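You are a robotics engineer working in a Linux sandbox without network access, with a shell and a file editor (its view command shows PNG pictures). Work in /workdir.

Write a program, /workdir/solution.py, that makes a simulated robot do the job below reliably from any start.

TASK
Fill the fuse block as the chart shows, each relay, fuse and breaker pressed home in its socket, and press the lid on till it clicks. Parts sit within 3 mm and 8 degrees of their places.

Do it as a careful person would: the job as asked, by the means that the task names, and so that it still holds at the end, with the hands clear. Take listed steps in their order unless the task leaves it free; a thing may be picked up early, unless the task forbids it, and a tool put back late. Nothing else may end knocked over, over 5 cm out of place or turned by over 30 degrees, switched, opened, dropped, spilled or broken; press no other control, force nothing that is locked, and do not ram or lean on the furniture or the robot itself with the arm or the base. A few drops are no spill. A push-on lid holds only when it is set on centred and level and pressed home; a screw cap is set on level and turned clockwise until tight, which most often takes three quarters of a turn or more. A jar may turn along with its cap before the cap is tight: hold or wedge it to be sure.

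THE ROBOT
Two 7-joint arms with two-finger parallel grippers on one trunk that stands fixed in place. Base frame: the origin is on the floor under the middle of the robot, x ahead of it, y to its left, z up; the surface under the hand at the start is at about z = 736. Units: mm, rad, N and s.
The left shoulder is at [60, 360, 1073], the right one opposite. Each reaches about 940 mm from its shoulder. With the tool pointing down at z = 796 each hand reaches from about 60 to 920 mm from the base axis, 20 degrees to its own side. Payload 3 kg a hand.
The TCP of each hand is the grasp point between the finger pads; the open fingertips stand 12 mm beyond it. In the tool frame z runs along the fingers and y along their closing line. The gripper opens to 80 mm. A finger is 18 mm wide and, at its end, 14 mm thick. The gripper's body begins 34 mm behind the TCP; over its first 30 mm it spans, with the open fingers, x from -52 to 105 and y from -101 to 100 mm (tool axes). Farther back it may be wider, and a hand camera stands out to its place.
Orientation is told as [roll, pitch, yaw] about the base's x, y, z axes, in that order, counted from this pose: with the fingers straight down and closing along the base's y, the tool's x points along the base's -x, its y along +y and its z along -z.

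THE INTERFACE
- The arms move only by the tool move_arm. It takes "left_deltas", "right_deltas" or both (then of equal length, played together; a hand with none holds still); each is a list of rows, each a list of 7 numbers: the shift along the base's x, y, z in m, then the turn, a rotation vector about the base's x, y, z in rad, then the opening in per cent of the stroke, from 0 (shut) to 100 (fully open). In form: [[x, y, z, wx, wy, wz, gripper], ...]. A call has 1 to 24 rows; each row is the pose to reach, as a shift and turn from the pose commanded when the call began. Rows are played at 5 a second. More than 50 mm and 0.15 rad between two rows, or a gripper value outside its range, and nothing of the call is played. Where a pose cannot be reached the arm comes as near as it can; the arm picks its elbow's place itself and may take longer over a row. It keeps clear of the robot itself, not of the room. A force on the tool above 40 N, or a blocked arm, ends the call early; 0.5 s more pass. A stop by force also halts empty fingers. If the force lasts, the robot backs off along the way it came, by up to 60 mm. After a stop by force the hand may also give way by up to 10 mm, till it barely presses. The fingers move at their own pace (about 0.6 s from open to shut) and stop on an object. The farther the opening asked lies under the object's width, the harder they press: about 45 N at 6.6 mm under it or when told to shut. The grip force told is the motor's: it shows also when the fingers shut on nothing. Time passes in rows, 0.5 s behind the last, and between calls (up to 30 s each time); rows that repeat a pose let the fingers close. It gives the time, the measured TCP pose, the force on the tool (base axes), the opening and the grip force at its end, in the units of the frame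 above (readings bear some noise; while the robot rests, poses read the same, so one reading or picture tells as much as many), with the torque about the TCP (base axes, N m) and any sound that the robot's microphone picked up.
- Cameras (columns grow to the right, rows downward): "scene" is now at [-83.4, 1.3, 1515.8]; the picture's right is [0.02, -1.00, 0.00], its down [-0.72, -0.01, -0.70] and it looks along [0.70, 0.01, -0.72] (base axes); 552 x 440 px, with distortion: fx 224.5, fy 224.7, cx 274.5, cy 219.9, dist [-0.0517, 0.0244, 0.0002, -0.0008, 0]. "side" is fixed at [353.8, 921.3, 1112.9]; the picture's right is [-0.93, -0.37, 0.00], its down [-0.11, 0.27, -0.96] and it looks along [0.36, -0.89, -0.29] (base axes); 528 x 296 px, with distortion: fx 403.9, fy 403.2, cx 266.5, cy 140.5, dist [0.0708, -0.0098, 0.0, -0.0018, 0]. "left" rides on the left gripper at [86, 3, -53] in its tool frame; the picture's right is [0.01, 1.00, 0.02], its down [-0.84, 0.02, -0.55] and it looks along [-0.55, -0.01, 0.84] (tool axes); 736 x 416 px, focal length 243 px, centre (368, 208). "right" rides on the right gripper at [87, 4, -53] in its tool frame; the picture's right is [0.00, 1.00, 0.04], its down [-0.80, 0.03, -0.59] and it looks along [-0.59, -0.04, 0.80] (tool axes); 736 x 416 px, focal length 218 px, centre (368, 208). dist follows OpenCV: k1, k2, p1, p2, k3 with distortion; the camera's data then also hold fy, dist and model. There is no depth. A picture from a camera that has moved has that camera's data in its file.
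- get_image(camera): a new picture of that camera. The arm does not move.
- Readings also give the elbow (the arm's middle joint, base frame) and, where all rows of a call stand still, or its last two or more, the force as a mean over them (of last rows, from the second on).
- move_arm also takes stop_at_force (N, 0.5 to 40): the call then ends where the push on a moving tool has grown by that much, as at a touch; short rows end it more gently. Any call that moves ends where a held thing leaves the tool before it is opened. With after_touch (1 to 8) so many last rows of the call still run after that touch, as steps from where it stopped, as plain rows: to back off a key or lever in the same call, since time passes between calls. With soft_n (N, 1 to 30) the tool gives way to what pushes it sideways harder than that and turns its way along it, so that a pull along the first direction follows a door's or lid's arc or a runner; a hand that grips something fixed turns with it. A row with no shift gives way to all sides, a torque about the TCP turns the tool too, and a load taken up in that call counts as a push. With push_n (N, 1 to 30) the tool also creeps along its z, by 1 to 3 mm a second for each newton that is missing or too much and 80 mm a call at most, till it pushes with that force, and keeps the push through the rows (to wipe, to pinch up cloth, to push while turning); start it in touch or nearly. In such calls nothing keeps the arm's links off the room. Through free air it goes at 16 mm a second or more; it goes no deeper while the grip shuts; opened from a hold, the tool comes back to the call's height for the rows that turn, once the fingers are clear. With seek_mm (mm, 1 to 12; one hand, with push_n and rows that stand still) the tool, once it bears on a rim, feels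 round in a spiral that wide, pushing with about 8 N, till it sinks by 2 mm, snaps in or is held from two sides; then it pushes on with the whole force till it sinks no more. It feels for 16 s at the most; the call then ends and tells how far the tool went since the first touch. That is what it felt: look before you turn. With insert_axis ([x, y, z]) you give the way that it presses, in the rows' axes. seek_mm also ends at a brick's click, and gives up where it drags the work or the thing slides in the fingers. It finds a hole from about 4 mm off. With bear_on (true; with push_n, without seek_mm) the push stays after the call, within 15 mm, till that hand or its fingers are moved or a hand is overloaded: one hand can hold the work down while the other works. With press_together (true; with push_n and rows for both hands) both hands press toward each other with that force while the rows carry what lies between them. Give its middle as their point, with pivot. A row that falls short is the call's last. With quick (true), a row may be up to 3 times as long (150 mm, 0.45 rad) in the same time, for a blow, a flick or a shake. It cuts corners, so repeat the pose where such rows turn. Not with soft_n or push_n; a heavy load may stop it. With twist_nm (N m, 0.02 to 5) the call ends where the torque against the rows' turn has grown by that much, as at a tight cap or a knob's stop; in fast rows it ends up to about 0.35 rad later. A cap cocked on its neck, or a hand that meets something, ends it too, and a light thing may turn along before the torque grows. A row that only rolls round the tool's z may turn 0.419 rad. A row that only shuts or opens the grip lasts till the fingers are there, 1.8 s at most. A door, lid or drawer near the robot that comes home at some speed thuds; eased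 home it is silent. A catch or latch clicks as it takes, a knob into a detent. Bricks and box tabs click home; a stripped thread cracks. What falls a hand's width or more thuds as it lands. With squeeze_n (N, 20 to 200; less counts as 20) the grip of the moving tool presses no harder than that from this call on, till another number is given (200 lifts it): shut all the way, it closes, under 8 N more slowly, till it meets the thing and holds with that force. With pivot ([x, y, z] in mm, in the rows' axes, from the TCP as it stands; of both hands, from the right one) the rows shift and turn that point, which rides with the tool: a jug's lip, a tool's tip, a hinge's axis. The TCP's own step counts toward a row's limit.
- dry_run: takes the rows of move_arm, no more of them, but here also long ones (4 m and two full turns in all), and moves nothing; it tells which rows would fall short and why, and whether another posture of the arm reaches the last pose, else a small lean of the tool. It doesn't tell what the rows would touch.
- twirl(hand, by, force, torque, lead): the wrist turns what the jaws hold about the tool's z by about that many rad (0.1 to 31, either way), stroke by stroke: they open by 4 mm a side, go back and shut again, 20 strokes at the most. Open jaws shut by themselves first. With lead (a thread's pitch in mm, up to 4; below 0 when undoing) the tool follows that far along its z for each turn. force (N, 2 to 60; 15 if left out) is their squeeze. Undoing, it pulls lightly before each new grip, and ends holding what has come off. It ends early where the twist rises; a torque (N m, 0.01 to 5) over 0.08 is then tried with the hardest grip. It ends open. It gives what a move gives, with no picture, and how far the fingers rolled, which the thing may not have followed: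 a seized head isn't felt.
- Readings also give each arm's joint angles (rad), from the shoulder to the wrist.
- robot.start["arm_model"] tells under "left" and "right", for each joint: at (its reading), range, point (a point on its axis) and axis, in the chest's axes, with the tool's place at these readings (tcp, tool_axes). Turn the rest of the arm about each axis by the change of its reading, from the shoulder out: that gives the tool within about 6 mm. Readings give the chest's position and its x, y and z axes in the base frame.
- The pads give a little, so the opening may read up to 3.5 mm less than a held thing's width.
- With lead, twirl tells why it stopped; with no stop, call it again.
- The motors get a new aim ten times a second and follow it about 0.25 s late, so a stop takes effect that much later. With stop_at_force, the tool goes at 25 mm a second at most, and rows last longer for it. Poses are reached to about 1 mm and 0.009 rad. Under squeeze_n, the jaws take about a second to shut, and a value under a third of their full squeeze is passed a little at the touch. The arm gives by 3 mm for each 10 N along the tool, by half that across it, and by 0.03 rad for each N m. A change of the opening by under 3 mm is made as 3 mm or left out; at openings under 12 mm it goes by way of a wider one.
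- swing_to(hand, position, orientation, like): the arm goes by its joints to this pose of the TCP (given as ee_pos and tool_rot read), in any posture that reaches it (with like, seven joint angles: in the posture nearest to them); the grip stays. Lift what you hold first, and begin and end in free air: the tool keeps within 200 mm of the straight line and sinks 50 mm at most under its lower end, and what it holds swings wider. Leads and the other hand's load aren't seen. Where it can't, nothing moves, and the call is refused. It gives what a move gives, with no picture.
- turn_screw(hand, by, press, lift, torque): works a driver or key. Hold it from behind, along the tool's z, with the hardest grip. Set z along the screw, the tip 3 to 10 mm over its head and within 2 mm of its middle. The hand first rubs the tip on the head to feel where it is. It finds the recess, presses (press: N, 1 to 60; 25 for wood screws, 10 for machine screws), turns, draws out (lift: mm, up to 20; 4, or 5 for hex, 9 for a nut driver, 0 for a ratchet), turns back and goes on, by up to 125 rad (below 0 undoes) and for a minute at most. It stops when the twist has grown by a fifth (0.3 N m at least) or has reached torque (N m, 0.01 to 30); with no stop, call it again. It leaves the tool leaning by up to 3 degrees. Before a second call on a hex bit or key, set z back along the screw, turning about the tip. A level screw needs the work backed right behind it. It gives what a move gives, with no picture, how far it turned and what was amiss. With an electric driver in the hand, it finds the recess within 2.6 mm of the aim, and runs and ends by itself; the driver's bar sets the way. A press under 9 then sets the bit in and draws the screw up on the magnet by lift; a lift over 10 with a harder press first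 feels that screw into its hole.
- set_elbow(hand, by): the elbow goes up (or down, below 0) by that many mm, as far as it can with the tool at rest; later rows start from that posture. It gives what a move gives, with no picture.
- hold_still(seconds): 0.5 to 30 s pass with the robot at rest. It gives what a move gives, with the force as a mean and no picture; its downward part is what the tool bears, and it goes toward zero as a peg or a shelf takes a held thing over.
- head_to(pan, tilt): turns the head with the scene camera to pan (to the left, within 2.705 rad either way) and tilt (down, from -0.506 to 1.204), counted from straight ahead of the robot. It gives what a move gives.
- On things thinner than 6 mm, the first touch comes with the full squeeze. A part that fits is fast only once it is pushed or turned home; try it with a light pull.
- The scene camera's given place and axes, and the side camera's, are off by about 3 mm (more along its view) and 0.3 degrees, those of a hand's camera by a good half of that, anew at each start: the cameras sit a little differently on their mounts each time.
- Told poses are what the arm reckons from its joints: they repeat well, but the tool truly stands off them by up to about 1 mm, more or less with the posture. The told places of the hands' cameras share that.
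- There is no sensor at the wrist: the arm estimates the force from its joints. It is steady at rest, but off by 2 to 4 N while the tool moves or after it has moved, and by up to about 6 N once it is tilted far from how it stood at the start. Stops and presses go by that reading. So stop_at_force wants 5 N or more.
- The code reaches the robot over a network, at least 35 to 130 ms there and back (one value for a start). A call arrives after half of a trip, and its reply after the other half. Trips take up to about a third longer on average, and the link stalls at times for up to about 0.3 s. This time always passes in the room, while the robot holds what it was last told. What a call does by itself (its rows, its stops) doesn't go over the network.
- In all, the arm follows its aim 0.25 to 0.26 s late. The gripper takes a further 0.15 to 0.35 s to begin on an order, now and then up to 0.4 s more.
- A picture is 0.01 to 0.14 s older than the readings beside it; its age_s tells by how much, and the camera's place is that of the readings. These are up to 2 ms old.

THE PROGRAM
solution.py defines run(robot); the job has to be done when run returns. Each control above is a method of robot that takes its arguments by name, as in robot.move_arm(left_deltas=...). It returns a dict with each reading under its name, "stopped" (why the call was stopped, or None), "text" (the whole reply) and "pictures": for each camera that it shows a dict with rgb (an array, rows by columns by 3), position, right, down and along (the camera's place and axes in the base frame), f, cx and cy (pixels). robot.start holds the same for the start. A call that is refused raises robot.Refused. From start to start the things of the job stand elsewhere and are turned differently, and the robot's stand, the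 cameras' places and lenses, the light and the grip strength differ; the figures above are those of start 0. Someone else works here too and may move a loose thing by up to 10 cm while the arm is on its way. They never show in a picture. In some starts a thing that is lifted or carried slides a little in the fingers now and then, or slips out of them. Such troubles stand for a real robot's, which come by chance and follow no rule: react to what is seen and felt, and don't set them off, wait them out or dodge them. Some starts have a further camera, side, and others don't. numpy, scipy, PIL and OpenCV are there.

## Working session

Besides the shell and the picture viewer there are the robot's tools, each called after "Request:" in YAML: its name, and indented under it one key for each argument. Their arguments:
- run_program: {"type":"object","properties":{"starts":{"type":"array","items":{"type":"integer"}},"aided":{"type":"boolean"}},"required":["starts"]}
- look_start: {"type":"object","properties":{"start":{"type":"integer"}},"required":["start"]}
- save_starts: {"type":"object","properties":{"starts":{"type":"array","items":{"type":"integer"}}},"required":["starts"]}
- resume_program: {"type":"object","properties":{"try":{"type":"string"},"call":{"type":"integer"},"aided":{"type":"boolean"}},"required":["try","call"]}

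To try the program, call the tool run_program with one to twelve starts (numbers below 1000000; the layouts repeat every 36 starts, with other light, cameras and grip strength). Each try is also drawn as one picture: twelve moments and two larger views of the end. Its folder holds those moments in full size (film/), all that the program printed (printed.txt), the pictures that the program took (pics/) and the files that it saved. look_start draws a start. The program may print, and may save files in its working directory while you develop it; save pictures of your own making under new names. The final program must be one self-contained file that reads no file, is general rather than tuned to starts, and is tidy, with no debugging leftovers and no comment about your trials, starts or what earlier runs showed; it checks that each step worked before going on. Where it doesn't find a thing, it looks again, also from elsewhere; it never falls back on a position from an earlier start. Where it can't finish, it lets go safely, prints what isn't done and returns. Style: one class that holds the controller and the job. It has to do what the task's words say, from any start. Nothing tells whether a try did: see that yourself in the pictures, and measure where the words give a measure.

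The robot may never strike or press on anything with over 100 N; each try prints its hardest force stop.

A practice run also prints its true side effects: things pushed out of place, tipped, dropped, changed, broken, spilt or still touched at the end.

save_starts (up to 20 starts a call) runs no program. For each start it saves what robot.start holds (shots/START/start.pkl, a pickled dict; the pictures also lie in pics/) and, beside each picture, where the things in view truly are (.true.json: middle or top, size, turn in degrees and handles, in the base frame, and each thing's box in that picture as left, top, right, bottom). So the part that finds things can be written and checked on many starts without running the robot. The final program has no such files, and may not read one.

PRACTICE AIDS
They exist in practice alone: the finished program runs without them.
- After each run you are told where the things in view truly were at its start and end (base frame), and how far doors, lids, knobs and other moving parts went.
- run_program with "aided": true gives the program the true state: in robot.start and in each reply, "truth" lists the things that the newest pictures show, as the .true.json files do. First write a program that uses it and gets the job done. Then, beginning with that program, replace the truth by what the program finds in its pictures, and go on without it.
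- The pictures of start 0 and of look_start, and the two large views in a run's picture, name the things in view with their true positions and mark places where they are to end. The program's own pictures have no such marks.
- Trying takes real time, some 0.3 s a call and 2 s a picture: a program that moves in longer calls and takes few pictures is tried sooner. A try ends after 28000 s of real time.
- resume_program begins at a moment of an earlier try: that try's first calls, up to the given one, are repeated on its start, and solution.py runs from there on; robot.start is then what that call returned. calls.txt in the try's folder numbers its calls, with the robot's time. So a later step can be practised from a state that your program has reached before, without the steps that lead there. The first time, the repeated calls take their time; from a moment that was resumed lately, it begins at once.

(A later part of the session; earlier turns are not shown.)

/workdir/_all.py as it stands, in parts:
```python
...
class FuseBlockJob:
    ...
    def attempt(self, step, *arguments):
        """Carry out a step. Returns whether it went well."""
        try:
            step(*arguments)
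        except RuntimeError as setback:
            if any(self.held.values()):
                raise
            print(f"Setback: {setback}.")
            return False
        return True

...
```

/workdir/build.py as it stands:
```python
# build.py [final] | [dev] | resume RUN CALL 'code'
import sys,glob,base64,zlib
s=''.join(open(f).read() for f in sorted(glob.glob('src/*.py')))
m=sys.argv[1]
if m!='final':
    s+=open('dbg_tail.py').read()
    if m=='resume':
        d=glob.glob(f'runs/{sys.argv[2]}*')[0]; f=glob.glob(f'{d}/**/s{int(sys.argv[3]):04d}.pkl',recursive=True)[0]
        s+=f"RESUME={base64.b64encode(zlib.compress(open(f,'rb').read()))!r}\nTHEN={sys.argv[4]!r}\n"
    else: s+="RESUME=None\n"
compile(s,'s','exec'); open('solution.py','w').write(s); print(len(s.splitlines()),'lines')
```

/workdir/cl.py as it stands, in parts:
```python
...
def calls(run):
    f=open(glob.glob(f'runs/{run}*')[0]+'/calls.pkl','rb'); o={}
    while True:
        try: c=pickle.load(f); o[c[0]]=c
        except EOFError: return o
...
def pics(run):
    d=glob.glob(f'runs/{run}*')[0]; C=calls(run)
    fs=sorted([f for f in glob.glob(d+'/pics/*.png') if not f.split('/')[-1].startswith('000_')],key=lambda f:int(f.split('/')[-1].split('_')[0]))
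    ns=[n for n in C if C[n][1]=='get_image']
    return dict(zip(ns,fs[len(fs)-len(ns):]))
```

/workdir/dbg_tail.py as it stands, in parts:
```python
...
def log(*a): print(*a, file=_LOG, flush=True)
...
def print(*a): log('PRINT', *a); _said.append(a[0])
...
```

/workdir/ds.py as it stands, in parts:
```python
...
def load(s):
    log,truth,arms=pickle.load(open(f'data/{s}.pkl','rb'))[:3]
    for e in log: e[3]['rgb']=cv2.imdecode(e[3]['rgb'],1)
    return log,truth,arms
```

Request:
run_program:
  starts: [0,5,7,8,33,34,10,25]
  aided: true

```text
start 0: the program crashed; ended at 0 s after 0 calls; force stops 0; side effects: none; picture: runs/018_start0/film.png
truly, at the start (base frame, mm): large relay middle [849.0, 274.0, 751.0], turned 176.0 degrees; large relay middle [568.0, 115.0, 751.0], turned -56.0 degrees; large relay middle [770.0, 231.0, 751.0], turned 131.0 degrees; small relay middle [699.0, 441.0, 744.0], turned 116.0 degrees; small relay middle [739.0, 359.0, 744.0], turned -18.0 degrees; small relay middle [466.0, 185.0, 744.0], turned 85.0 degrees; small relay middle [782.0, 147.0, 744.0], turned 6.0 degrees; red fuse middle [865.0, -140.0, 740.0], turned -23.0 degrees; green fuse middle [867.0, -44.0, 740.0], turned -108.0 degrees; blue fuse middle [711.0, -232.0, 740.0], turned 82.0 degrees; circuit breaker middle [737.0, -300.0, 742.0], turned 92.0 degrees; yellow fuse middle [737.0, -347.0, 740.0], turned 24.0 degrees; orange fuse middle [819.0, -212.0, 740.0], turned 112.0 degrees; green fuse middle [503.0, -218.0, 740.0], turned 0.0 degrees; circuit breaker middle [556.0, -29.0, 742.0], turned -178.0 degrees; fuse block lid middle [866.0, -378.0, 766.0], turned 63.0 degrees
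truly, at the end (base frame, mm): large relay middle [849.0, 274.0, 751.0], turned 176.0 degrees; large relay middle [568.0, 115.0, 751.0], turned -56.0 degrees; large relay middle [770.0, 231.0, 751.0], turned 131.0 degrees; small relay middle [699.0, 441.0, 744.0], turned 116.0 degrees; small relay middle [739.0, 359.0, 744.0], turned -18.0 degrees; small relay middle [466.0, 185.0, 744.0], turned 85.0 degrees; small relay middle [782.0, 147.0, 744.0], turned 6.0 degrees; red fuse middle [865.0, -140.0, 740.0], turned -23.0 degrees; green fuse middle [867.0, -44.0, 740.0], turned -108.0 degrees; blue fuse middle [711.0, -232.0, 740.0], turned 82.0 degrees; circuit breaker middle [737.0, -300.0, 742.0], turned 92.0 degrees; yellow fuse middle [737.0, -347.0, 740.0], turned 24.0 degrees; orange fuse middle [819.0, -212.0, 740.0], turned 112.0 degrees; green fuse middle [503.0, -218.0, 740.0], turned 0.0 degrees; circuit breaker middle [556.0, -29.0, 742.0], turned -178.0 degrees; fuse block lid middle [866.0, -378.0, 766.0], turned 63.0 degrees
Traceback (most recent call last):
  File "solution.py", line 1456, in run
    j = FuseBlockJob(_Rec(robot)); j.run()
                                   ~~~~~^^
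  File "solution.py", line 1344, in run
    self.survey(250, self.find_block())
                     ~~~~~~~~~~~~~~~^^
  File "solution.py", line 1417, in g
    if name in OPEN: log(pre + name, *map(_brief, [x for x in a if not callable(x)]))
                     ~~~^^^^^^^^^^^^^^^^^^^^^^^^^^^^^^^^^^^^^^^^^^^^^^^^^^^^^^^^^^^^^
  File "solution.py", line 1361, in log
    def log(*a): print(*a, file=_LOG, flush=True)
                 ~~~~~^^^^^^^^^^^^^^^^^^^^^^^^^^^
TypeError: print() got an unexpected keyword argument 'file'

During handling of the above exception, another exception occurred:

Traceback (most recent call last):
  File "solution.py", line 1459, in run
    log(traceback.format_exc()); _print(len(_said), traceback.format_exc()[-100:])
    ~~~^^^^^^^^^^^^^^^^^^^^^^^^
  File "solution.py", line 1361, in log
    def log(*a): print(*a, file=_LOG, flush=True)
                 ~~~~~^^^^^^^^^^^^^^^^^^^^^^^^^^^
TypeError: print() got an unexpected keyword argument 'file'

start 5: the program crashed; ended at 0 s after 0 calls; force stops 0; side effects: none; picture: runs/018_start5/film.png
truly, at the start (base frame, mm): large relay middle [632.0, 268.0, 744.0], turned -49.0 degrees; large relay middle [813.0, 213.0, 744.0], turned -23.0 degrees; large relay middle [539.0, 96.0, 744.0], turned 78.0 degrees; small relay middle [580.0, 2.0, 738.0], turned 26.0 degrees; small relay middle [897.0, 257.0, 738.0], turned -120.0 degrees; small relay middle [835.0, 97.0, 738.0], turned 126.0 degrees; small relay middle [588.0, 360.0, 738.0], turned 1.0 degrees; red fuse middle [421.0, -122.0, 735.0], turned 75.0 degrees; green fuse middle [677.0, -480.0, 735.0], turned -38.0 degrees; blue fuse middle [460.0, -360.0, 735.0], turned -38.0 degrees; circuit breaker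 middle [543.0, -123.0, 736.0], turned -131.0 degrees; yellow fuse middle [866.0, -102.0, 735.0], turned -161.0 degrees; orange fuse middle [557.0, -193.0, 735.0], turned -50.0 degrees; green fuse middle [568.0, -444.0, 735.0], turned 48.0 degrees; circuit breaker middle [751.0, -205.0, 736.0], turned -135.0 degrees; fuse block lid middle [813.0, -415.0, 758.0], turned 179.0 degrees
truly, at the end (base frame, mm): large relay middle [632.0, 268.0, 744.0], turned -49.0 degrees; large relay middle [813.0, 213.0, 744.0], turned -23.0 degrees; large relay middle [539.0, 96.0, 744.0], turned 78.0 degrees; small relay middle [580.0, 2.0, 738.0], turned 26.0 degrees; small relay middle [897.0, 257.0, 738.0], turned -120.0 degrees; small relay middle [835.0, 97.0, 738.0], turned 126.0 degrees; small relay middle [588.0, 360.0, 738.0], turned 1.0 degrees; red fuse middle [421.0, -122.0, 735.0], turned 75.0 degrees; green fuse middle [677.0, -480.0, 735.0], turned -38.0 degrees; blue fuse middle [460.0, -360.0, 735.0], turned -38.0 degrees; circuit breaker middle [543.0, -123.0, 736.0], turned -131.0 degrees; yellow fuse middle [866.0, -102.0, 735.0], turned -161.0 degrees; orange fuse middle [557.0, -193.0, 735.0], turned -50.0 degrees; green fuse middle [568.0, -444.0, 735.0], turned 48.0 degrees; circuit breaker middle [751.0, -205.0, 736.0], turned -135.0 degrees; fuse block lid middle [813.0, -415.0, 758.0], turned 179.0 degrees
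Traceback (most recent call last):
  File "solution.py", line 1456, in run
    j = FuseBlockJob(_Rec(robot)); j.run()
                                   ~~~~~^^
  File "solution.py", line 1344, in run
    self.survey(250, self.find_block())
                     ~~~~~~~~~~~~~~~^^
  File "solution.py", line 1417, in g
    if name in OPEN: log(pre + name, *map(_brief, [x for x in a if not callable(x)]))
                     ~~~^^^^^^^^^^^^^^^^^^^^^^^^^^^^^^^^^^^^^^^^^^^^^^^^^^^^^^^^^^^^^
  File "solution.py", line 1361, in log
    def log(*a): print(*a, file=_LOG, flush=True)
                 ~~~~~^^^^^^^^^^^^^^^^^^^^^^^^^^^
TypeError: print() got an unexpected keyword argument 'file'

During handling of the above exception, another exception occurred:

Traceback (most recent call last):
  File "solution.py", line 1459, in run
    log(traceback.format_exc()); _print(len(_said), traceback.format_exc()[-100:])
    ~~~^^^^^^^^^^^^^^^^^^^^^^^^
  File "solution.py", line 1361, in log
    def log(*a): print(*a, file=_LOG, flush=True)
                 ~~~~~^^^^^^^^^^^^^^^^^^^^^^^^^^^
TypeError: print() got an unexpected keyword argument 'file'

start 7: the program crashed; ended at 0 s after 0 calls; force stops 0; side effects: none; picture: runs/018_start7/film.png
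truly, at the start (base frame, mm): large relay middle [483.0, 105.0, 751.0], turned -110.0 degrees; large relay middle [714.0, 268.0, 751.0], turned 173.0 degrees; large relay middle [571.0, 8.0, 751.0], turned -135.0 degrees; small relay middle [787.0, 287.0, 744.0], turned 132.0 degrees; small relay middle [571.0, 138.0, 744.0], turned -67.0 degrees; small relay middle [553.0, 213.0, 744.0], turned -80.0 degrees; small relay middle [834.0, 235.0, 744.0], turned 121.0 degrees; red fuse middle [851.0, 118.0, 740.0], turned -178.0 degrees; green fuse middle [584.0, -295.0, 740.0], turned -152.0 degrees; blue fuse middle [875.0, 21.0, 740.0], turned -90.0 degrees; circuit breaker middle [776.0, -313.0, 742.0], turned 34.0 degrees; yellow fuse middle [831.0, -60.0, 740.0], turned -33.0 degrees; orange fuse middle [759.0, -55.0, 740.0], turned -6.0 degrees; green fuse middle [765.0, -115.0, 740.0], turned -13.0 degrees; circuit breaker middle [679.0, -17.0, 742.0], turned -79.0 degrees; fuse block lid middle [903.0, -295.0, 766.0], turned 91.0 degrees
truly, at the end (base frame, mm): large relay middle [483.0, 105.0, 751.0], turned -110.0 degrees; large relay middle [714.0, 268.0, 751.0], turned 173.0 degrees; large relay middle [571.0, 8.0, 751.0], turned -135.0 degrees; small relay middle [787.0, 287.0, 744.0], turned 132.0 degrees; small relay middle [571.0, 138.0, 744.0], turned -67.0 degrees; small relay middle [553.0, 213.0, 744.0], turned -80.0 degrees; small relay middle [834.0, 235.0, 744.0], turned 121.0 degrees; red fuse middle [851.0, 118.0, 740.0], turned -178.0 degrees; green fuse middle [584.0, -295.0, 740.0], turned -152.0 degrees; blue fuse middle [875.0, 21.0, 740.0], turned -90.0 degrees; circuit breaker middle [776.0, -313.0, 742.0], turned 34.0 degrees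; yellow fuse middle [831.0, -60.0, 740.0], turned -33.0 degrees; orange fuse middle [759.0, -55.0, 740.0], turned -6.0 degrees; green fuse middle [765.0, -115.0, 740.0], turned -13.0 degrees; circuit breaker middle [679.0, -17.0, 742.0], turned -79.0 degrees; fuse block lid middle [903.0, -295.0, 766.0], turned 91.0 degrees
Traceback (most recent call last):
  File "solution.py", line 1456, in run
    j = FuseBlockJob(_Rec(robot)); j.run()
                                   ~~~~~^^
  File "solution.py", line 1344, in run
    self.survey(250, self.find_block())
                     ~~~~~~~~~~~~~~~^^
  File "solution.py", line 1417, in g
    if name in OPEN: log(pre + name, *map(_brief, [x for x in a if not callable(x)]))
                     ~~~^^^^^^^^^^^^^^^^^^^^^^^^^^^^^^^^^^^^^^^^^^^^^^^^^^^^^^^^^^^^^
  File "solution.py", line 1361, in log
    def log(*a): print(*a, file=_LOG, flush=True)
                 ~~~~~^^^^^^^^^^^^^^^^^^^^^^^^^^^
TypeError: print() got an unexpected keyword argument 'file'

During handling of the above exception, another exception occurred:

Traceback (most recent call last):
  File "solution.py", line 1459, in run
    log(traceback.format_exc()); _print(len(_said), traceback.format_exc()[-100:])
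    ~~~^^^^^^^^^^^^^^^^^^^^^^^^
  File "solution.py", line 1361, in log
    def log(*a): print(*a, file=_LOG, flush=True)
                 ~~~~~^^^^^^^^^^^^^^^^^^^^^^^^^^^
TypeError: print() got an unexpected keyword argument 'file'

start 8: the program crashed; ended at 0 s after 0 calls; force stops 0; side effects: none; picture: runs/018_start8/film.png
truly, at the start (base frame, mm): large relay middle [650.0, 102.0, 747.0], turned -132.0 degrees; large relay middle [886.0, 144.0, 747.0], turned -78.0 degrees; large relay middle [566.0, 355.0, 747.0], turned -174.0 degrees; small relay middle [664.0, 176.0, 741.0], turned -116.0 degrees; small relay middle [802.0, 414.0, 741.0], turned -23.0 degrees; small relay middle [806.0, 141.0, 741.0], turned 35.0 degrees; small relay middle [834.0, 224.0, 741.0], turned 89.0 degrees; red fuse middle [747.0, -113.0, 737.0], turned 46.0 degrees; green fuse middle [594.0, -48.0, 737.0], turned 99.0 degrees; blue fuse middle [516.0, -117.0, 737.0], turned 153.0 degrees; circuit breaker middle [818.0, -143.0, 739.0], turned 169.0 degrees; yellow fuse middle [763.0, -214.0, 737.0], turned -88.0 degrees; orange fuse middle [579.0, -98.0, 737.0], turned -6.0 degrees; green fuse middle [520.0, -185.0, 737.0], turned -118.0 degrees; circuit breaker middle [890.0, 84.0, 739.0], turned 162.0 degrees; fuse block lid middle [911.0, -298.0, 760.0], turned -109.0 degrees
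truly, at the end (base frame, mm): large relay middle [650.0, 102.0, 747.0], turned -132.0 degrees; large relay middle [886.0, 144.0, 747.0], turned -78.0 degrees; large relay middle [566.0, 355.0, 747.0], turned -174.0 degrees; small relay middle [664.0, 176.0, 741.0], turned -116.0 degrees; small relay middle [802.0, 414.0, 741.0], turned -23.0 degrees; small relay middle [806.0, 141.0, 741.0], turned 35.0 degrees; small relay middle [834.0, 224.0, 741.0], turned 89.0 degrees; red fuse middle [747.0, -113.0, 737.0], turned 46.0 degrees; green fuse middle [594.0, -48.0, 737.0], turned 99.0 degrees; blue fuse middle [516.0, -117.0, 737.0], turned 153.0 degrees; circuit breaker middle [818.0, -143.0, 739.0], turned 169.0 degrees; yellow fuse middle [763.0, -214.0, 737.0], turned -88.0 degrees; orange fuse middle [579.0, -98.0, 737.0], turned -6.0 degrees; green fuse middle [520.0, -185.0, 737.0], turned -118.0 degrees; circuit breaker middle [890.0, 84.0, 739.0], turned 162.0 degrees; fuse block lid middle [911.0, -298.0, 760.0], turned -109.0 degrees
Traceback (most recent call last):
  File "solution.py", line 1456, in run
    j = FuseBlockJob(_Rec(robot)); j.run()
                                   ~~~~~^^
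  File "solution.py", line 1344, in run
    self.survey(250, self.find_block())
                     ~~~~~~~~~~~~~~~^^
  File "solution.py", line 1417, in g
    if name in OPEN: log(pre + name, *map(_brief, [x for x in a if not callable(x)]))
                     ~~~^^^^^^^^^^^^^^^^^^^^^^^^^^^^^^^^^^^^^^^^^^^^^^^^^^^^^^^^^^^^^
  File "solution.py", line 1361, in log
    def log(*a): print(*a, file=_LOG, flush=True)
                 ~~~~~^^^^^^^^^^^^^^^^^^^^^^^^^^^
TypeError: print() got an unexpected keyword argument 'file'

During handling of the above exception, another exception occurred:

Traceback (most recent call last):
  File "solution.py", line 1459, in run
    log(traceback.format_exc()); _print(len(_said), traceback.format_exc()[-100:])
    ~~~^^^^^^^^^^^^^^^^^^^^^^^^
  File "solution.py", line 1361, in log
    def log(*a): print(*a, file=_LOG, flush=True)
                 ~~~~~^^^^^^^^^^^^^^^^^^^^^^^^^^^
TypeError: print() got an unexpected keyword argument 'file'

start 33: the program crashed; ended at 0 s after 0 calls; force stops 0; side effects: none; picture: runs/018_start33/film.png
truly, at the start (base frame, mm): large relay middle [584.0, 218.0, 764.0], turned -9.0 degrees; large relay middle [836.0, 71.0, 764.0], turned -31.0 degrees; large relay middle [848.0, -6.0, 764.0], turned -18.0 degrees; small relay middle [556.0, 25.0, 757.0], turned -109.0 degrees; small relay middle [522.0, 104.0, 757.0], turned -35.0 degrees; small relay middle [852.0, 156.0, 757.0], turned 13.0 degrees; small relay middle [613.0, 1.0, 757.0], turned 70.0 degrees; red fuse middle [514.0, -307.0, 753.0], turned -111.0 degrees; green fuse middle [866.0, -104.0, 753.0], turned 92.0 degrees; blue fuse middle [604.0, -147.0, 753.0], turned 33.0 degrees; circuit breaker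 middle [449.0, -96.0, 755.0], turned 124.0 degrees; yellow fuse middle [671.0, -469.0, 753.0], turned 165.0 degrees; orange fuse middle [592.0, -87.0, 753.0], turned -142.0 degrees; green fuse middle [767.0, 138.0, 753.0], turned 87.0 degrees; circuit breaker middle [810.0, -425.0, 755.0], turned 34.0 degrees; fuse block lid middle [815.0, -267.0, 778.0], turned -88.0 degrees
truly, at the end (base frame, mm): large relay middle [584.0, 218.0, 764.0], turned -9.0 degrees; large relay middle [836.0, 71.0, 764.0], turned -31.0 degrees; large relay middle [848.0, -6.0, 764.0], turned -18.0 degrees; small relay middle [556.0, 25.0, 757.0], turned -109.0 degrees; small relay middle [522.0, 104.0, 757.0], turned -35.0 degrees; small relay middle [852.0, 156.0, 757.0], turned 13.0 degrees; small relay middle [613.0, 1.0, 757.0], turned 70.0 degrees; red fuse middle [514.0, -307.0, 753.0], turned -111.0 degrees; green fuse middle [866.0, -104.0, 753.0], turned 92.0 degrees; blue fuse middle [604.0, -147.0, 753.0], turned 33.0 degrees; circuit breaker middle [449.0, -96.0, 755.0], turned 124.0 degrees; yellow fuse middle [671.0, -469.0, 753.0], turned 165.0 degrees; orange fuse middle [592.0, -87.0, 753.0], turned -142.0 degrees; green fuse middle [767.0, 138.0, 753.0], turned 87.0 degrees; circuit breaker middle [810.0, -425.0, 755.0], turned 34.0 degrees; fuse block lid middle [815.0, -267.0, 778.0], turned -88.0 degrees
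Traceback (most recent call last):
  File "solution.py", line 1456, in run
    j = FuseBlockJob(_Rec(robot)); j.run()
                                   ~~~~~^^
  File "solution.py", line 1344, in run
    self.survey(250, self.find_block())
                     ~~~~~~~~~~~~~~~^^
  File "solution.py", line 1417, in g
    if name in OPEN: log(pre + name, *map(_brief, [x for x in a if not callable(x)]))
                     ~~~^^^^^^^^^^^^^^^^^^^^^^^^^^^^^^^^^^^^^^^^^^^^^^^^^^^^^^^^^^^^^
  File "solution.py", line 1361, in log
    def log(*a): print(*a, file=_LOG, flush=True)
                 ~~~~~^^^^^^^^^^^^^^^^^^^^^^^^^^^
TypeError: print() got an unexpected keyword argument 'file'

During handling of the above exception, another exception occurred:

Traceback (most recent call last):
  File "solution.py", line 1459, in run
    log(traceback.format_exc()); _print(len(_said), traceback.format_exc()[-100:])
    ~~~^^^^^^^^^^^^^^^^^^^^^^^^
  File "solution.py", line 1361, in log
    def log(*a): print(*a, file=_LOG, flush=True)
                 ~~~~~^^^^^^^^^^^^^^^^^^^^^^^^^^^
TypeError: print() got an unexpected keyword argument 'file'

start 34: the program crashed; ended at 0 s after 0 calls; force stops 0; side effects: none; picture: runs/018_start34/film.png
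truly, at the start (base frame, mm): large relay middle [799.0, 111.0, 763.0], turned 107.0 degrees; large relay middle [821.0, 373.0, 763.0], turned -8.0 degrees; large relay middle [601.0, 216.0, 763.0], turned 132.0 degrees; small relay middle [816.0, 220.0, 756.0], turned 163.0 degrees; small relay middle [533.0, -68.0, 756.0], turned 7.0 degrees; small relay middle [729.0, 236.0, 773.0], turned -175.0 degrees; small relay middle [623.0, -131.0, 756.0], turned -163.0 degrees; red fuse middle [668.0, -143.0, 753.0], turned 76.0 degrees; green fuse middle [539.0, -323.0, 753.0], turned 67.0 degrees; blue fuse middle [899.0, -233.0, 753.0], turned -108.0 degrees; circuit breaker middle [897.0, -62.0, 754.0], turned -92.0 degrees; yellow fuse middle [514.0, -128.0, 753.0], turned -89.0 degrees; orange fuse middle [756.0, -221.0, 753.0], turned -136.0 degrees; green fuse middle [822.0, -164.0, 753.0], turned -22.0 degrees; circuit breaker middle [591.0, 1.0, 754.0], turned 120.0 degrees; fuse block lid middle [866.0, -379.0, 776.0], turned 110.0 degrees
truly, at the end (base frame, mm): large relay middle [799.0, 111.0, 763.0], turned 107.0 degrees; large relay middle [821.0, 373.0, 763.0], turned -8.0 degrees; large relay middle [601.0, 216.0, 763.0], turned 132.0 degrees; small relay middle [816.0, 220.0, 756.0], turned 163.0 degrees; small relay middle [533.0, -68.0, 756.0], turned 7.0 degrees; small relay middle [729.0, 236.0, 773.0], turned -175.0 degrees; small relay middle [623.0, -131.0, 756.0], turned -163.0 degrees; red fuse middle [668.0, -143.0, 753.0], turned 76.0 degrees; green fuse middle [539.0, -323.0, 753.0], turned 67.0 degrees; blue fuse middle [899.0, -233.0, 753.0], turned -108.0 degrees; circuit breaker middle [897.0, -62.0, 754.0], turned -92.0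 degrees; yellow fuse middle [514.0, -128.0, 753.0], turned -89.0 degrees; orange fuse middle [756.0, -221.0, 753.0], turned -136.0 degrees; green fuse middle [822.0, -164.0, 753.0], turned -22.0 degrees; circuit breaker middle [591.0, 1.0, 754.0], turned 120.0 degrees; fuse block lid middle [866.0, -379.0, 776.0], turned 110.0 degrees
Traceback (most recent call last):
  File "solution.py", line 1456, in run
    j = FuseBlockJob(_Rec(robot)); j.run()
                                   ~~~~~^^
  File "solution.py", line 1344, in run
    self.survey(250, self.find_block())
                     ~~~~~~~~~~~~~~~^^
  File "solution.py", line 1417, in g
    if name in OPEN: log(pre + name, *map(_brief, [x for x in a if not callable(x)]))
                     ~~~^^^^^^^^^^^^^^^^^^^^^^^^^^^^^^^^^^^^^^^^^^^^^^^^^^^^^^^^^^^^^
  File "solution.py", line 1361, in log
    def log(*a): print(*a, file=_LOG, flush=True)
                 ~~~~~^^^^^^^^^^^^^^^^^^^^^^^^^^^
TypeError: print() got an unexpected keyword argument 'file'

During handling of the above exception, another exception occurred:

Traceback (most recent call last):
  File "solution.py", line 1459, in run
    log(traceback.format_exc()); _print(len(_said), traceback.format_exc()[-100:])
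    ~~~^^^^^^^^^^^^^^^^^^^^^^^^
  File "solution.py", line 1361, in log
    def log(*a): print(*a, file=_LOG, flush=True)
                 ~~~~~^^^^^^^^^^^^^^^^^^^^^^^^^^^
TypeError: print() got an unexpected keyword argument 'file'

start 10: the program crashed; ended at 0 s after 0 calls; force stops 0; side effects: none; picture: runs/018_start10/film.png
truly, at the start (base frame, mm): large relay middle [728.0, 464.0, 750.0], turned -150.0 degrees; large relay middle [503.0, 378.0, 750.0], turned -156.0 degrees; large relay middle [858.0, 304.0, 750.0], turned -74.0 degrees; small relay middle [451.0, 468.0, 743.0], turned 77.0 degrees; small relay middle [440.0, 575.0, 743.0], turned 162.0 degrees; small relay middle [788.0, 144.0, 743.0], turned -73.0 degrees; small relay middle [763.0, 644.0, 743.0], turned 177.0 degrees; red fuse middle [598.0, 47.0, 739.0], turned -4.0 degrees; green fuse middle [873.0, 191.0, 739.0], turned 135.0 degrees; blue fuse middle [520.0, 180.0, 739.0], turned -145.0 degrees; circuit breaker middle [760.0, -108.0, 741.0], turned -69.0 degrees; yellow fuse middle [691.0, 150.0, 743.0], turned -93.0 degrees; orange fuse middle [756.0, 57.0, 739.0], turned -87.0 degrees; green fuse middle [574.0, 191.0, 739.0], turned -154.0 degrees; circuit breaker middle [601.0, 103.0, 741.0], turned 2.0 degrees; fuse block lid middle [891.0, -23.0, 764.0], turned 88.0 degrees
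truly, at the end (base frame, mm): large relay middle [728.0, 464.0, 750.0], turned -150.0 degrees; large relay middle [503.0, 378.0, 750.0], turned -156.0 degrees; large relay middle [858.0, 304.0, 750.0], turned -74.0 degrees; small relay middle [451.0, 468.0, 743.0], turned 77.0 degrees; small relay middle [440.0, 575.0, 743.0], turned 162.0 degrees; small relay middle [788.0, 144.0, 743.0], turned -73.0 degrees; small relay middle [763.0, 644.0, 743.0], turned 177.0 degrees; red fuse middle [598.0, 47.0, 739.0], turned -4.0 degrees; green fuse middle [873.0, 191.0, 739.0], turned 135.0 degrees; blue fuse middle [520.0, 180.0, 739.0], turned -145.0 degrees; circuit breaker middle [760.0, -108.0, 741.0], turned -69.0 degrees; yellow fuse middle [691.0, 150.0, 743.0], turned -93.0 degrees; orange fuse middle [756.0, 57.0, 739.0], turned -87.0 degrees; green fuse middle [574.0, 191.0, 739.0], turned -154.0 degrees; circuit breaker middle [601.0, 103.0, 741.0], turned 2.0 degrees; fuse block lid middle [891.0, -23.0, 764.0], turned 88.0 degrees
Traceback (most recent call last):
  File "solution.py", line 1456, in run
    j = FuseBlockJob(_Rec(robot)); j.run()
                                   ~~~~~^^
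  File "solution.py", line 1344, in run
    self.survey(250, self.find_block())
                     ~~~~~~~~~~~~~~~^^
  File "solution.py", line 1417, in g
    if name in OPEN: log(pre + name, *map(_brief, [x for x in a if not callable(x)]))
                     ~~~^^^^^^^^^^^^^^^^^^^^^^^^^^^^^^^^^^^^^^^^^^^^^^^^^^^^^^^^^^^^^
  File "solution.py", line 1361, in log
    def log(*a): print(*a, file=_LOG, flush=True)
                 ~~~~~^^^^^^^^^^^^^^^^^^^^^^^^^^^
TypeError: print() got an unexpected keyword argument 'file'

During handling of the above exception, another exception occurred:

Traceback (most recent call last):
  File "solution.py", line 1459, in run
    log(traceback.format_exc()); _print(len(_said), traceback.format_exc()[-100:])
    ~~~^^^^^^^^^^^^^^^^^^^^^^^^
  File "solution.py", line 1361, in log
    def log(*a): print(*a, file=_LOG, flush=True)
                 ~~~~~^^^^^^^^^^^^^^^^^^^^^^^^^^^
TypeError: print() got an unexpected keyword argument 'file'

start 25: the program crashed; ended at 0 s after 0 calls; force stops 0; side effects: none; picture: runs/018_start25/film.png
truly, at the start (base frame, mm): large relay middle [748.0, 608.0, 753.0], turned -21.0 degrees; large relay middle [747.0, 459.0, 753.0], turned -8.0 degrees; large relay middle [487.0, 284.0, 753.0], turned -102.0 degrees; small relay middle [673.0, 560.0, 746.0], turned 101.0 degrees; small relay middle [537.0, 533.0, 765.0], turned -74.0 degrees; small relay middle [820.0, 262.0, 746.0], turned 141.0 degrees; small relay middle [739.0, 149.0, 746.0], turned -154.0 degrees; red fuse middle [543.0, 14.0, 742.0], turned -121.0 degrees; green fuse middle [460.0, 366.0, 742.0], turned -41.0 degrees; blue fuse middle [568.0, -45.0, 742.0], turned -104.0 degrees; yellow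 fuse middle [795.0, 150.0, 742.0], turned 177.0 degrees; orange fuse middle [777.0, 208.0, 742.0], turned -165.0 degrees; green fuse middle [704.0, -72.0, 762.0], turned 103.0 degrees; circuit breaker middle [441.0, 205.0, 744.0], turned -131.0 degrees; fuse block lid middle [835.0, 7.0, 768.0], turned -68.0 degrees
truly, at the end (base frame, mm): large relay middle [748.0, 608.0, 753.0], turned -21.0 degrees; large relay middle [747.0, 459.0, 753.0], turned -8.0 degrees; large relay middle [487.0, 284.0, 753.0], turned -102.0 degrees; small relay middle [673.0, 560.0, 746.0], turned 101.0 degrees; small relay middle [537.0, 533.0, 765.0], turned -74.0 degrees; small relay middle [820.0, 262.0, 746.0], turned 141.0 degrees; small relay middle [739.0, 149.0, 746.0], turned -154.0 degrees; red fuse middle [543.0, 14.0, 742.0], turned -121.0 degrees; green fuse middle [460.0, 366.0, 742.0], turned -41.0 degrees; blue fuse middle [568.0, -45.0, 742.0], turned -104.0 degrees; yellow fuse middle [795.0, 150.0, 742.0], turned 177.0 degrees; orange fuse middle [777.0, 208.0, 742.0], turned -165.0 degrees; green fuse middle [704.0, -72.0, 762.0], turned 103.0 degrees; circuit breaker middle [441.0, 205.0, 744.0], turned -131.0 degrees; fuse block lid middle [835.0, 7.0, 768.0], turned -68.0 degrees
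Traceback (most recent call last):
  File "solution.py", line 1456, in run
    j = FuseBlockJob(_Rec(robot)); j.run()
                                   ~~~~~^^
  File "solution.py", line 1344, in run
    self.survey(250, self.find_block())
                     ~~~~~~~~~~~~~~~^^
  File "solution.py", line 1417, in g
    if name in OPEN: log(pre + name, *map(_brief, [x for x in a if not callable(x)]))
                     ~~~^^^^^^^^^^^^^^^^^^^^^^^^^^^^^^^^^^^^^^^^^^^^^^^^^^^^^^^^^^^^^
  File "solution.py", line 1361, in log
    def log(*a): print(*a, file=_LOG, flush=True)
                 ~~~~~^^^^^^^^^^^^^^^^^^^^^^^^^^^
TypeError: print() got an unexpected keyword argument 'file'

During handling of the above exception, another exception occurred:

Traceback (most recent call last):
  File "solution.py", line 1459, in run
    log(traceback.format_exc()); _print(len(_said), traceback.format_exc()[-100:])
    ~~~^^^^^^^^^^^^^^^^^^^^^^^^
  File "solution.py", line 1361, in log
    def log(*a): print(*a, file=_LOG, flush=True)
                 ~~~~~^^^^^^^^^^^^^^^^^^^^^^^^^^^
TypeError: print() got an unexpected keyword argument 'file'
```

```bash
cd /workdir; for d in runs/018*; do echo "== $d"; grep PRINT $d/log.txt | sed 's/PRINT //; s/Setback: //' | sort | uniq -c | tr -s ' ' | tr '\n' ';'; echo; done
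```

```text
== runs/018_start0

== runs/018_start10

== runs/018_start25

== runs/018_start33

== runs/018_start34

== runs/018_start5

== runs/018_start7

== runs/018_start8
```

```bash
cd /workdir && sed -i 's/^def log(\*a): print(/def log(*a): _print(/' dbg_tail.py && cat > smoke.py <<'EOF'
# replays a recorded run against solution.py until the calls differ in kind
import os; os.environ['OMP_NUM_THREADS']=os.environ['OPENBLAS_NUM_THREADS']='1'
import cl,pickle,cv2,runpy,sys
run=sys.argv[1] if len(sys.argv)>1 else '017_start0'; lim=int(sys.argv[2]) if len(sys.argv)>2 else 130
C=cl.calls(run); P={n:os.path.abspath(f) for n,f in cl.pics(run).items()}
class R:
    class Refused(Exception): pass
    start=pickle.load(open(f'shots/{run.split("start")[1]}/start.pkl','rb')); n=0
    def __getattr__(s,name):
        def f(**k):
            s.n+=1
            if s.n not in C and s.n<max(C): raise R.Refused('x')
            if s.n>lim or s.n>max(C) or C[s.n][1]!=name: print('smoke ended at',s.n,name); sys.exit()
            r=C[s.n][3]
            for p in r['pictures'].values(): p['rgb']=cv2.imread(P[s.n])[:,:,::-1].copy()
            return r
        return f
os.makedirs('/tmp/smoke',exist_ok=True); os.chdir('/tmp/smoke'); runpy.run_path('/workdir/solution.py')['run'](R())
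EOF
python build.py dev && python smoke.py
```

```text
1460 lines
smoke ended at 80 move_arm
```

Request:
run_program:
  starts: [5,7,8,33,34,25]
  aided: true

```text
start 5: the program ran to its end; ended at 1124 s after 720 calls; force stops 0; side effects: none; picture: runs/019_start5/film.png
truly, at the start (base frame, mm): large relay middle [632.0, 268.0, 744.0], turned -49.0 degrees; large relay middle [813.0, 213.0, 744.0], turned -23.0 degrees; large relay middle [539.0, 96.0, 744.0], turned 78.0 degrees; small relay middle [580.0, 2.0, 738.0], turned 26.0 degrees; small relay middle [897.0, 257.0, 738.0], turned -120.0 degrees; small relay middle [835.0, 97.0, 738.0], turned 126.0 degrees; small relay middle [588.0, 360.0, 738.0], turned 1.0 degrees; red fuse middle [421.0, -122.0, 735.0], turned 75.0 degrees; green fuse middle [677.0, -480.0, 735.0], turned -38.0 degrees; blue fuse middle [460.0, -360.0, 735.0], turned -38.0 degrees; circuit breaker middle [543.0, -123.0, 736.0], turned -131.0 degrees; yellow fuse middle [866.0, -102.0, 735.0], turned -161.0 degrees; orange fuse middle [557.0, -193.0, 735.0], turned -50.0 degrees; green fuse middle [568.0, -444.0, 735.0], turned 48.0 degrees; circuit breaker middle [751.0, -205.0, 736.0], turned -135.0 degrees; fuse block lid middle [813.0, -415.0, 758.0], turned 179.0 degrees
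truly, at the end (base frame, mm): large relay middle [490.0, 280.0, 744.0], turned -128.0 degrees; large relay middle [479.0, 150.0, 744.0], turned 0.0 degrees; large relay middle [455.0, -175.0, 744.0], turned 1.0 degrees; small relay middle [404.0, 150.0, 738.0], turned 90.0 degrees; small relay middle [464.0, -75.0, 738.0], turned -89.0 degrees; small relay middle [531.0, 225.0, 738.0], turned 90.0 degrees; small relay middle [441.0, 75.0, 738.0], turned -90.0 degrees; red fuse middle [379.0, -99.0, 735.0], turned 90.0 degrees; green fuse middle [553.0, 101.0, 735.0], turned 90.0 degrees; blue fuse middle [391.0, 1.0, 735.0], turned -90.0 degrees; circuit breaker middle [389.0, -250.0, 736.0], turned -90.0 degrees; yellow fuse middle [553.0, 0.0, 735.0], turned 90.0 degrees; orange fuse middle [515.0, -100.0, 735.0], turned -90.0 degrees; green fuse middle [406.0, -251.0, 741.0], turned 80.0 degrees; circuit breaker middle [491.0, 1.0, 736.0], turned -88.0 degrees; fuse block lid middle [813.0, -415.0, 758.0], turned 179.0 degrees
37 ("not every part could be found and fitted")
RuntimeError: not every part could be found and fitted

start 7: the program ran to its end; ended at 1286 s after 730 calls; force stops 0; side effects: none; picture: runs/019_start7/film.png
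truly, at the start (base frame, mm): large relay middle [483.0, 105.0, 751.0], turned -110.0 degrees; large relay middle [714.0, 268.0, 751.0], turned 173.0 degrees; large relay middle [571.0, 8.0, 751.0], turned -135.0 degrees; small relay middle [787.0, 287.0, 744.0], turned 132.0 degrees; small relay middle [571.0, 138.0, 744.0], turned -67.0 degrees; small relay middle [553.0, 213.0, 744.0], turned -80.0 degrees; small relay middle [834.0, 235.0, 744.0], turned 121.0 degrees; red fuse middle [851.0, 118.0, 740.0], turned -178.0 degrees; green fuse middle [584.0, -295.0, 740.0], turned -152.0 degrees; blue fuse middle [875.0, 21.0, 740.0], turned -90.0 degrees; circuit breaker middle [776.0, -313.0, 742.0], turned 34.0 degrees; yellow fuse middle [831.0, -60.0, 740.0], turned -33.0 degrees; orange fuse middle [759.0, -55.0, 740.0], turned -6.0 degrees; green fuse middle [765.0, -115.0, 740.0], turned -13.0 degrees; circuit breaker middle [679.0, -17.0, 742.0], turned -79.0 degrees; fuse block lid middle [903.0, -295.0, 766.0], turned 91.0 degrees
truly, at the end (base frame, mm): large relay middle [504.0, 126.0, 751.0], turned -180.0 degrees; large relay middle [440.0, 0.0, 751.0], turned 0.0 degrees; large relay middle [554.0, -1.0, 751.0], turned 180.0 degrees; small relay middle [554.0, -100.0, 744.0], turned 90.0 degrees; small relay middle [590.0, -175.0, 744.0], turned -90.0 degrees; small relay middle [491.0, -249.0, 744.0], turned -89.0 degrees; small relay middle [484.0, 49.0, 744.0], turned 120.0 degrees; red fuse middle [392.0, 50.0, 740.0], turned -89.0 degrees; green fuse middle [518.0, -150.0, 740.0], turned -89.0 degrees; blue fuse middle [875.0, 21.0, 740.0], turned -90.0 degrees; circuit breaker middle [603.0, -250.0, 742.0], turned 91.0 degrees;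 yellow fuse middle [428.0, 124.0, 740.0], turned 90.0 degrees; orange fuse middle [477.0, -49.0, 740.0], turned 90.0 degrees; green fuse middle [790.0, -104.0, 740.0], turned -12.0 degrees; circuit breaker middle [470.0, -125.0, 742.0], turned -89.0 degrees; fuse block lid middle [903.0, -295.0, 766.0], turned 91.0 degrees
31 ("not every part could be found and fitted")
RuntimeError: not every part could be found and fitted

start 8: the program ran to its end; ended at 1196 s after 721 calls; force stops 0; side effects: none; picture: runs/019_start8/film.png
truly, at the start (base frame, mm): large relay middle [650.0, 102.0, 747.0], turned -132.0 degrees; large relay middle [886.0, 144.0, 747.0], turned -78.0 degrees; large relay middle [566.0, 355.0, 747.0], turned -174.0 degrees; small relay middle [664.0, 176.0, 741.0], turned -116.0 degrees; small relay middle [802.0, 414.0, 741.0], turned -23.0 degrees; small relay middle [806.0, 141.0, 741.0], turned 35.0 degrees; small relay middle [834.0, 224.0, 741.0], turned 89.0 degrees; red fuse middle [747.0, -113.0, 737.0], turned 46.0 degrees; green fuse middle [594.0, -48.0, 737.0], turned 99.0 degrees; blue fuse middle [516.0, -117.0, 737.0], turned 153.0 degrees; circuit breaker middle [818.0, -143.0, 739.0], turned 169.0 degrees; yellow fuse middle [763.0, -214.0, 737.0], turned -88.0 degrees; orange fuse middle [579.0, -98.0, 737.0], turned -6.0 degrees; green fuse middle [520.0, -185.0, 737.0], turned -118.0 degrees; circuit breaker middle [890.0, 84.0, 739.0], turned 162.0 degrees; fuse block lid middle [911.0, -298.0, 760.0], turned -109.0 degrees
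truly, at the end (base frame, mm): large relay middle [481.0, 99.0, 747.0], turned -180.0 degrees; large relay middle [465.0, -76.0, 747.0], turned 0.0 degrees; large relay middle [531.0, 75.0, 747.0], turned -180.0 degrees; small relay middle [490.0, 0.0, 741.0], turned -90.0 degrees; small relay middle [440.0, 0.0, 741.0], turned -90.0 degrees; small relay middle [798.0, 163.0, 741.0], turned 35.0 degrees; small relay middle [455.0, -151.0, 741.0], turned 90.0 degrees; red fuse middle [380.0, -50.0, 737.0], turned 90.0 degrees; green fuse middle [379.0, -200.0, 737.0], turned 90.0 degrees; blue fuse middle [578.0, 23.0, 737.0], turned 89.0 degrees; circuit breaker middle [565.0, 224.0, 739.0], turned -90.0 degrees; yellow fuse middle [542.0, -76.0, 737.0], turned -90.0 degrees; orange fuse middle [579.0, 125.0, 737.0], turned 90.0 degrees; green fuse middle [466.0, -226.0, 737.0], turned -90.0 degrees; circuit breaker middle [890.0, 84.0, 739.0], turned 162.0 degrees; fuse block lid middle [911.0, -298.0, 760.0], turned -109.0 degrees
22 ("not every part could be found and fitted")
RuntimeError: not every part could be found and fitted

start 33: the program ran to its end; ended at 1223 s after 738 calls; force stops 0; side effects: none; picture: runs/019_start33/film.png
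truly, at the start (base frame, mm): large relay middle [584.0, 218.0, 764.0], turned -9.0 degrees; large relay middle [836.0, 71.0, 764.0], turned -31.0 degrees; large relay middle [848.0, -6.0, 764.0], turned -18.0 degrees; small relay middle [556.0, 25.0, 757.0], turned -109.0 degrees; small relay middle [522.0, 104.0, 757.0], turned -35.0 degrees; small relay middle [852.0, 156.0, 757.0], turned 13.0 degrees; small relay middle [613.0, 1.0, 757.0], turned 70.0 degrees; red fuse middle [514.0, -307.0, 753.0], turned -111.0 degrees; green fuse middle [866.0, -104.0, 753.0], turned 92.0 degrees; blue fuse middle [604.0, -147.0, 753.0], turned 33.0 degrees; circuit breaker middle [449.0, -96.0, 755.0], turned 124.0 degrees; yellow fuse middle [671.0, -469.0, 753.0], turned 165.0 degrees; orange fuse middle [592.0, -87.0, 753.0], turned -142.0 degrees; green fuse middle [767.0, 138.0, 753.0], turned 87.0 degrees; circuit breaker middle [810.0, -425.0, 755.0], turned 34.0 degrees; fuse block lid middle [815.0, -267.0, 778.0], turned -88.0 degrees
truly, at the end (base frame, mm): large relay middle [554.0, 0.0, 764.0], turned 179.0 degrees; large relay middle [492.0, -251.0, 764.0], turned -1.0 degrees; large relay middle [555.0, -100.0, 764.0], turned -180.0 degrees; small relay middle [489.0, 227.0, 757.0], turned -89.0 degrees; small relay middle [555.0, 125.0, 757.0], turned -91.0 degrees; small relay middle [466.0, 151.0, 757.0], turned -91.0 degrees; small relay middle [405.0, 225.0, 757.0], turned 90.0 degrees; red fuse middle [417.0, -50.0, 753.0], turned -90.0 degrees; green fuse middle [567.0, 225.0, 753.0], turned -90.0 degrees; blue fuse middle [404.0, 26.0, 753.0], turned 90.0 degrees; circuit breaker middle [479.0, -100.0, 755.0], turned 89.0 degrees; yellow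 fuse middle [418.0, -124.0, 753.0], turned -90.0 degrees; orange fuse middle [493.0, -25.0, 753.0], turned -90.0 degrees; green fuse middle [478.0, 51.0, 753.0], turned 90.0 degrees; circuit breaker middle [529.0, 76.0, 755.0], turned 90.0 degrees; fuse block lid middle [815.0, -267.0, 778.0], turned -88.0 degrees
34 ("not every part could be found and fitted")
RuntimeError: not every part could be found and fitted

start 34: the program ran to its end; ended at 1246 s after 747 calls; force stops 0; side effects: none; picture: runs/019_start34/film.png
truly, at the start (base frame, mm): large relay middle [799.0, 111.0, 763.0], turned 107.0 degrees; large relay middle [821.0, 373.0, 763.0], turned -8.0 degrees; large relay middle [601.0, 216.0, 763.0], turned 132.0 degrees; small relay middle [816.0, 220.0, 756.0], turned 163.0 degrees; small relay middle [533.0, -68.0, 756.0], turned 7.0 degrees; small relay middle [729.0, 236.0, 773.0], turned -175.0 degrees; small relay middle [623.0, -131.0, 756.0], turned -163.0 degrees; red fuse middle [668.0, -143.0, 753.0], turned 76.0 degrees; green fuse middle [539.0, -323.0, 753.0], turned 67.0 degrees; blue fuse middle [899.0, -233.0, 753.0], turned -108.0 degrees; circuit breaker middle [897.0, -62.0, 754.0], turned -92.0 degrees; yellow fuse middle [514.0, -128.0, 753.0], turned -89.0 degrees; orange fuse middle [756.0, -221.0, 753.0], turned -136.0 degrees; green fuse middle [822.0, -164.0, 753.0], turned -22.0 degrees; circuit breaker middle [591.0, 1.0, 754.0], turned 120.0 degrees; fuse block lid middle [866.0, -379.0, 776.0], turned 110.0 degrees
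truly, at the end (base frame, mm): large relay middle [515.0, 0.0, 763.0], turned 0.0 degrees; large relay middle [505.0, 100.0, 763.0], turned -180.0 degrees; large relay middle [579.0, 24.0, 763.0], turned 180.0 degrees; small relay middle [455.0, -25.0, 756.0], turned 90.0 degrees; small relay middle [506.0, -225.0, 756.0], turned 90.0 degrees; small relay middle [415.0, -250.0, 760.0], turned -180.0 degrees; small relay middle [405.0, 0.0, 756.0], turned 89.0 degrees; red fuse middle [453.0, 125.0, 753.0], turned 90.0 degrees; green fuse middle [453.0, 51.0, 753.0], turned 90.0 degrees; blue fuse middle [566.0, 200.0, 753.0], turned -90.0 degrees; circuit breaker middle [897.0, -62.0, 754.0], turned -92.0 degrees; yellow fuse middle [515.0, -125.0, 753.0], turned -90.0 degrees; orange fuse middle [466.0, 250.0, 753.0], turned -90.0 degrees; green fuse middle [390.0, -150.0, 753.0], turned -90.0 degrees; circuit breaker middle [554.0, 100.0, 754.0], turned 89.0 degrees; fuse block lid middle [803.0, -361.0, 776.0], turned 110.0 degrees
36 ("not every part could be found and fitted")
RuntimeError: not every part could be found and fitted

start 25: the program ran to its end; ended at 29 s after 22 calls; force stops 0; side effects: none; picture: runs/019_start25/film.png
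truly, at the start (base frame, mm): large relay middle [748.0, 608.0, 753.0], turned -21.0 degrees; large relay middle [747.0, 459.0, 753.0], turned -8.0 degrees; large relay middle [487.0, 284.0, 753.0], turned -102.0 degrees; small relay middle [673.0, 560.0, 746.0], turned 101.0 degrees; small relay middle [537.0, 533.0, 765.0], turned -74.0 degrees; small relay middle [820.0, 262.0, 746.0], turned 141.0 degrees; small relay middle [739.0, 149.0, 746.0], turned -154.0 degrees; red fuse middle [543.0, 14.0, 742.0], turned -121.0 degrees; green fuse middle [460.0, 366.0, 742.0], turned -41.0 degrees; blue fuse middle [568.0, -45.0, 742.0], turned -104.0 degrees; yellow fuse middle [795.0, 150.0, 742.0], turned 177.0 degrees; orange fuse middle [777.0, 208.0, 742.0], turned -165.0 degrees; green fuse middle [704.0, -72.0, 762.0], turned 103.0 degrees; circuit breaker middle [441.0, 205.0, 744.0], turned -131.0 degrees; fuse block lid middle [835.0, 7.0, 768.0], turned -68.0 degrees
truly, at the end (base frame, mm): large relay middle [748.0, 608.0, 753.0], turned -21.0 degrees; large relay middle [747.0, 459.0, 753.0], turned -8.0 degrees; large relay middle [487.0, 284.0, 753.0], turned -102.0 degrees; small relay middle [673.0, 560.0, 746.0], turned 101.0 degrees; small relay middle [537.0, 533.0, 765.0], turned -74.0 degrees; small relay middle [820.0, 262.0, 746.0], turned 141.0 degrees; small relay middle [739.0, 149.0, 746.0], turned -154.0 degrees; red fuse middle [543.0, 14.0, 742.0], turned -121.0 degrees; green fuse middle [460.0, 366.0, 742.0], turned -41.0 degrees; blue fuse middle [568.0, -45.0, 742.0], turned -104.0 degrees; circuit breaker middle [739.0, 331.0, 744.0], turned 8.0 degrees; yellow fuse middle [795.0, 150.0, 742.0], turned 177.0 degrees;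 orange fuse middle [777.0, 208.0, 742.0], turned -165.0 degrees; green fuse middle [704.0, -72.0, 762.0], turned 103.0 degrees; circuit breaker middle [441.0, 205.0, 744.0], turned -131.0 degrees; fuse block lid middle [835.0, 7.0, 768.0], turned -68.0 degrees
0 aise RuntimeError(f"the {hand} hand has no free pose")
RuntimeError: the left hand has no free pose
```

```bash
cd /workdir && cat > sb.sh <<'EOF'
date; for d in runs/$1*; do echo -n "== ${d#runs/} "; grep PRINT $d/log.txt | sed 's/PRINT //; s/Setback: //' | sort | uniq -c | tr -s ' ' | tr '\n' ';'; echo; done
EOF
bash sb.sh 019
```

```text
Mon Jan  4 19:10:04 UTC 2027
== 019_start25 
== 019_start33  2 the large relay cannot be reached.; 32 there is no room to pass a part on.;
== 019_start34  2 the breaker cannot be reached.; 34 there is no room to pass a part on.;
== 019_start5  1 the fuse slipped out of the right hand.; 3 the large relay slipped out of the left hand.; 1 the large relay slipped out of the right hand.; 32 there is no room to pass a part on.;
== 019_start7  2 the fuse cannot be reached.; 1 the fuse slipped out of the right hand.; 28 there is no room to pass a part on.;
== 019_start8  1 the breaker cannot be reached.; 21 there is no room to pass a part on.;
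```

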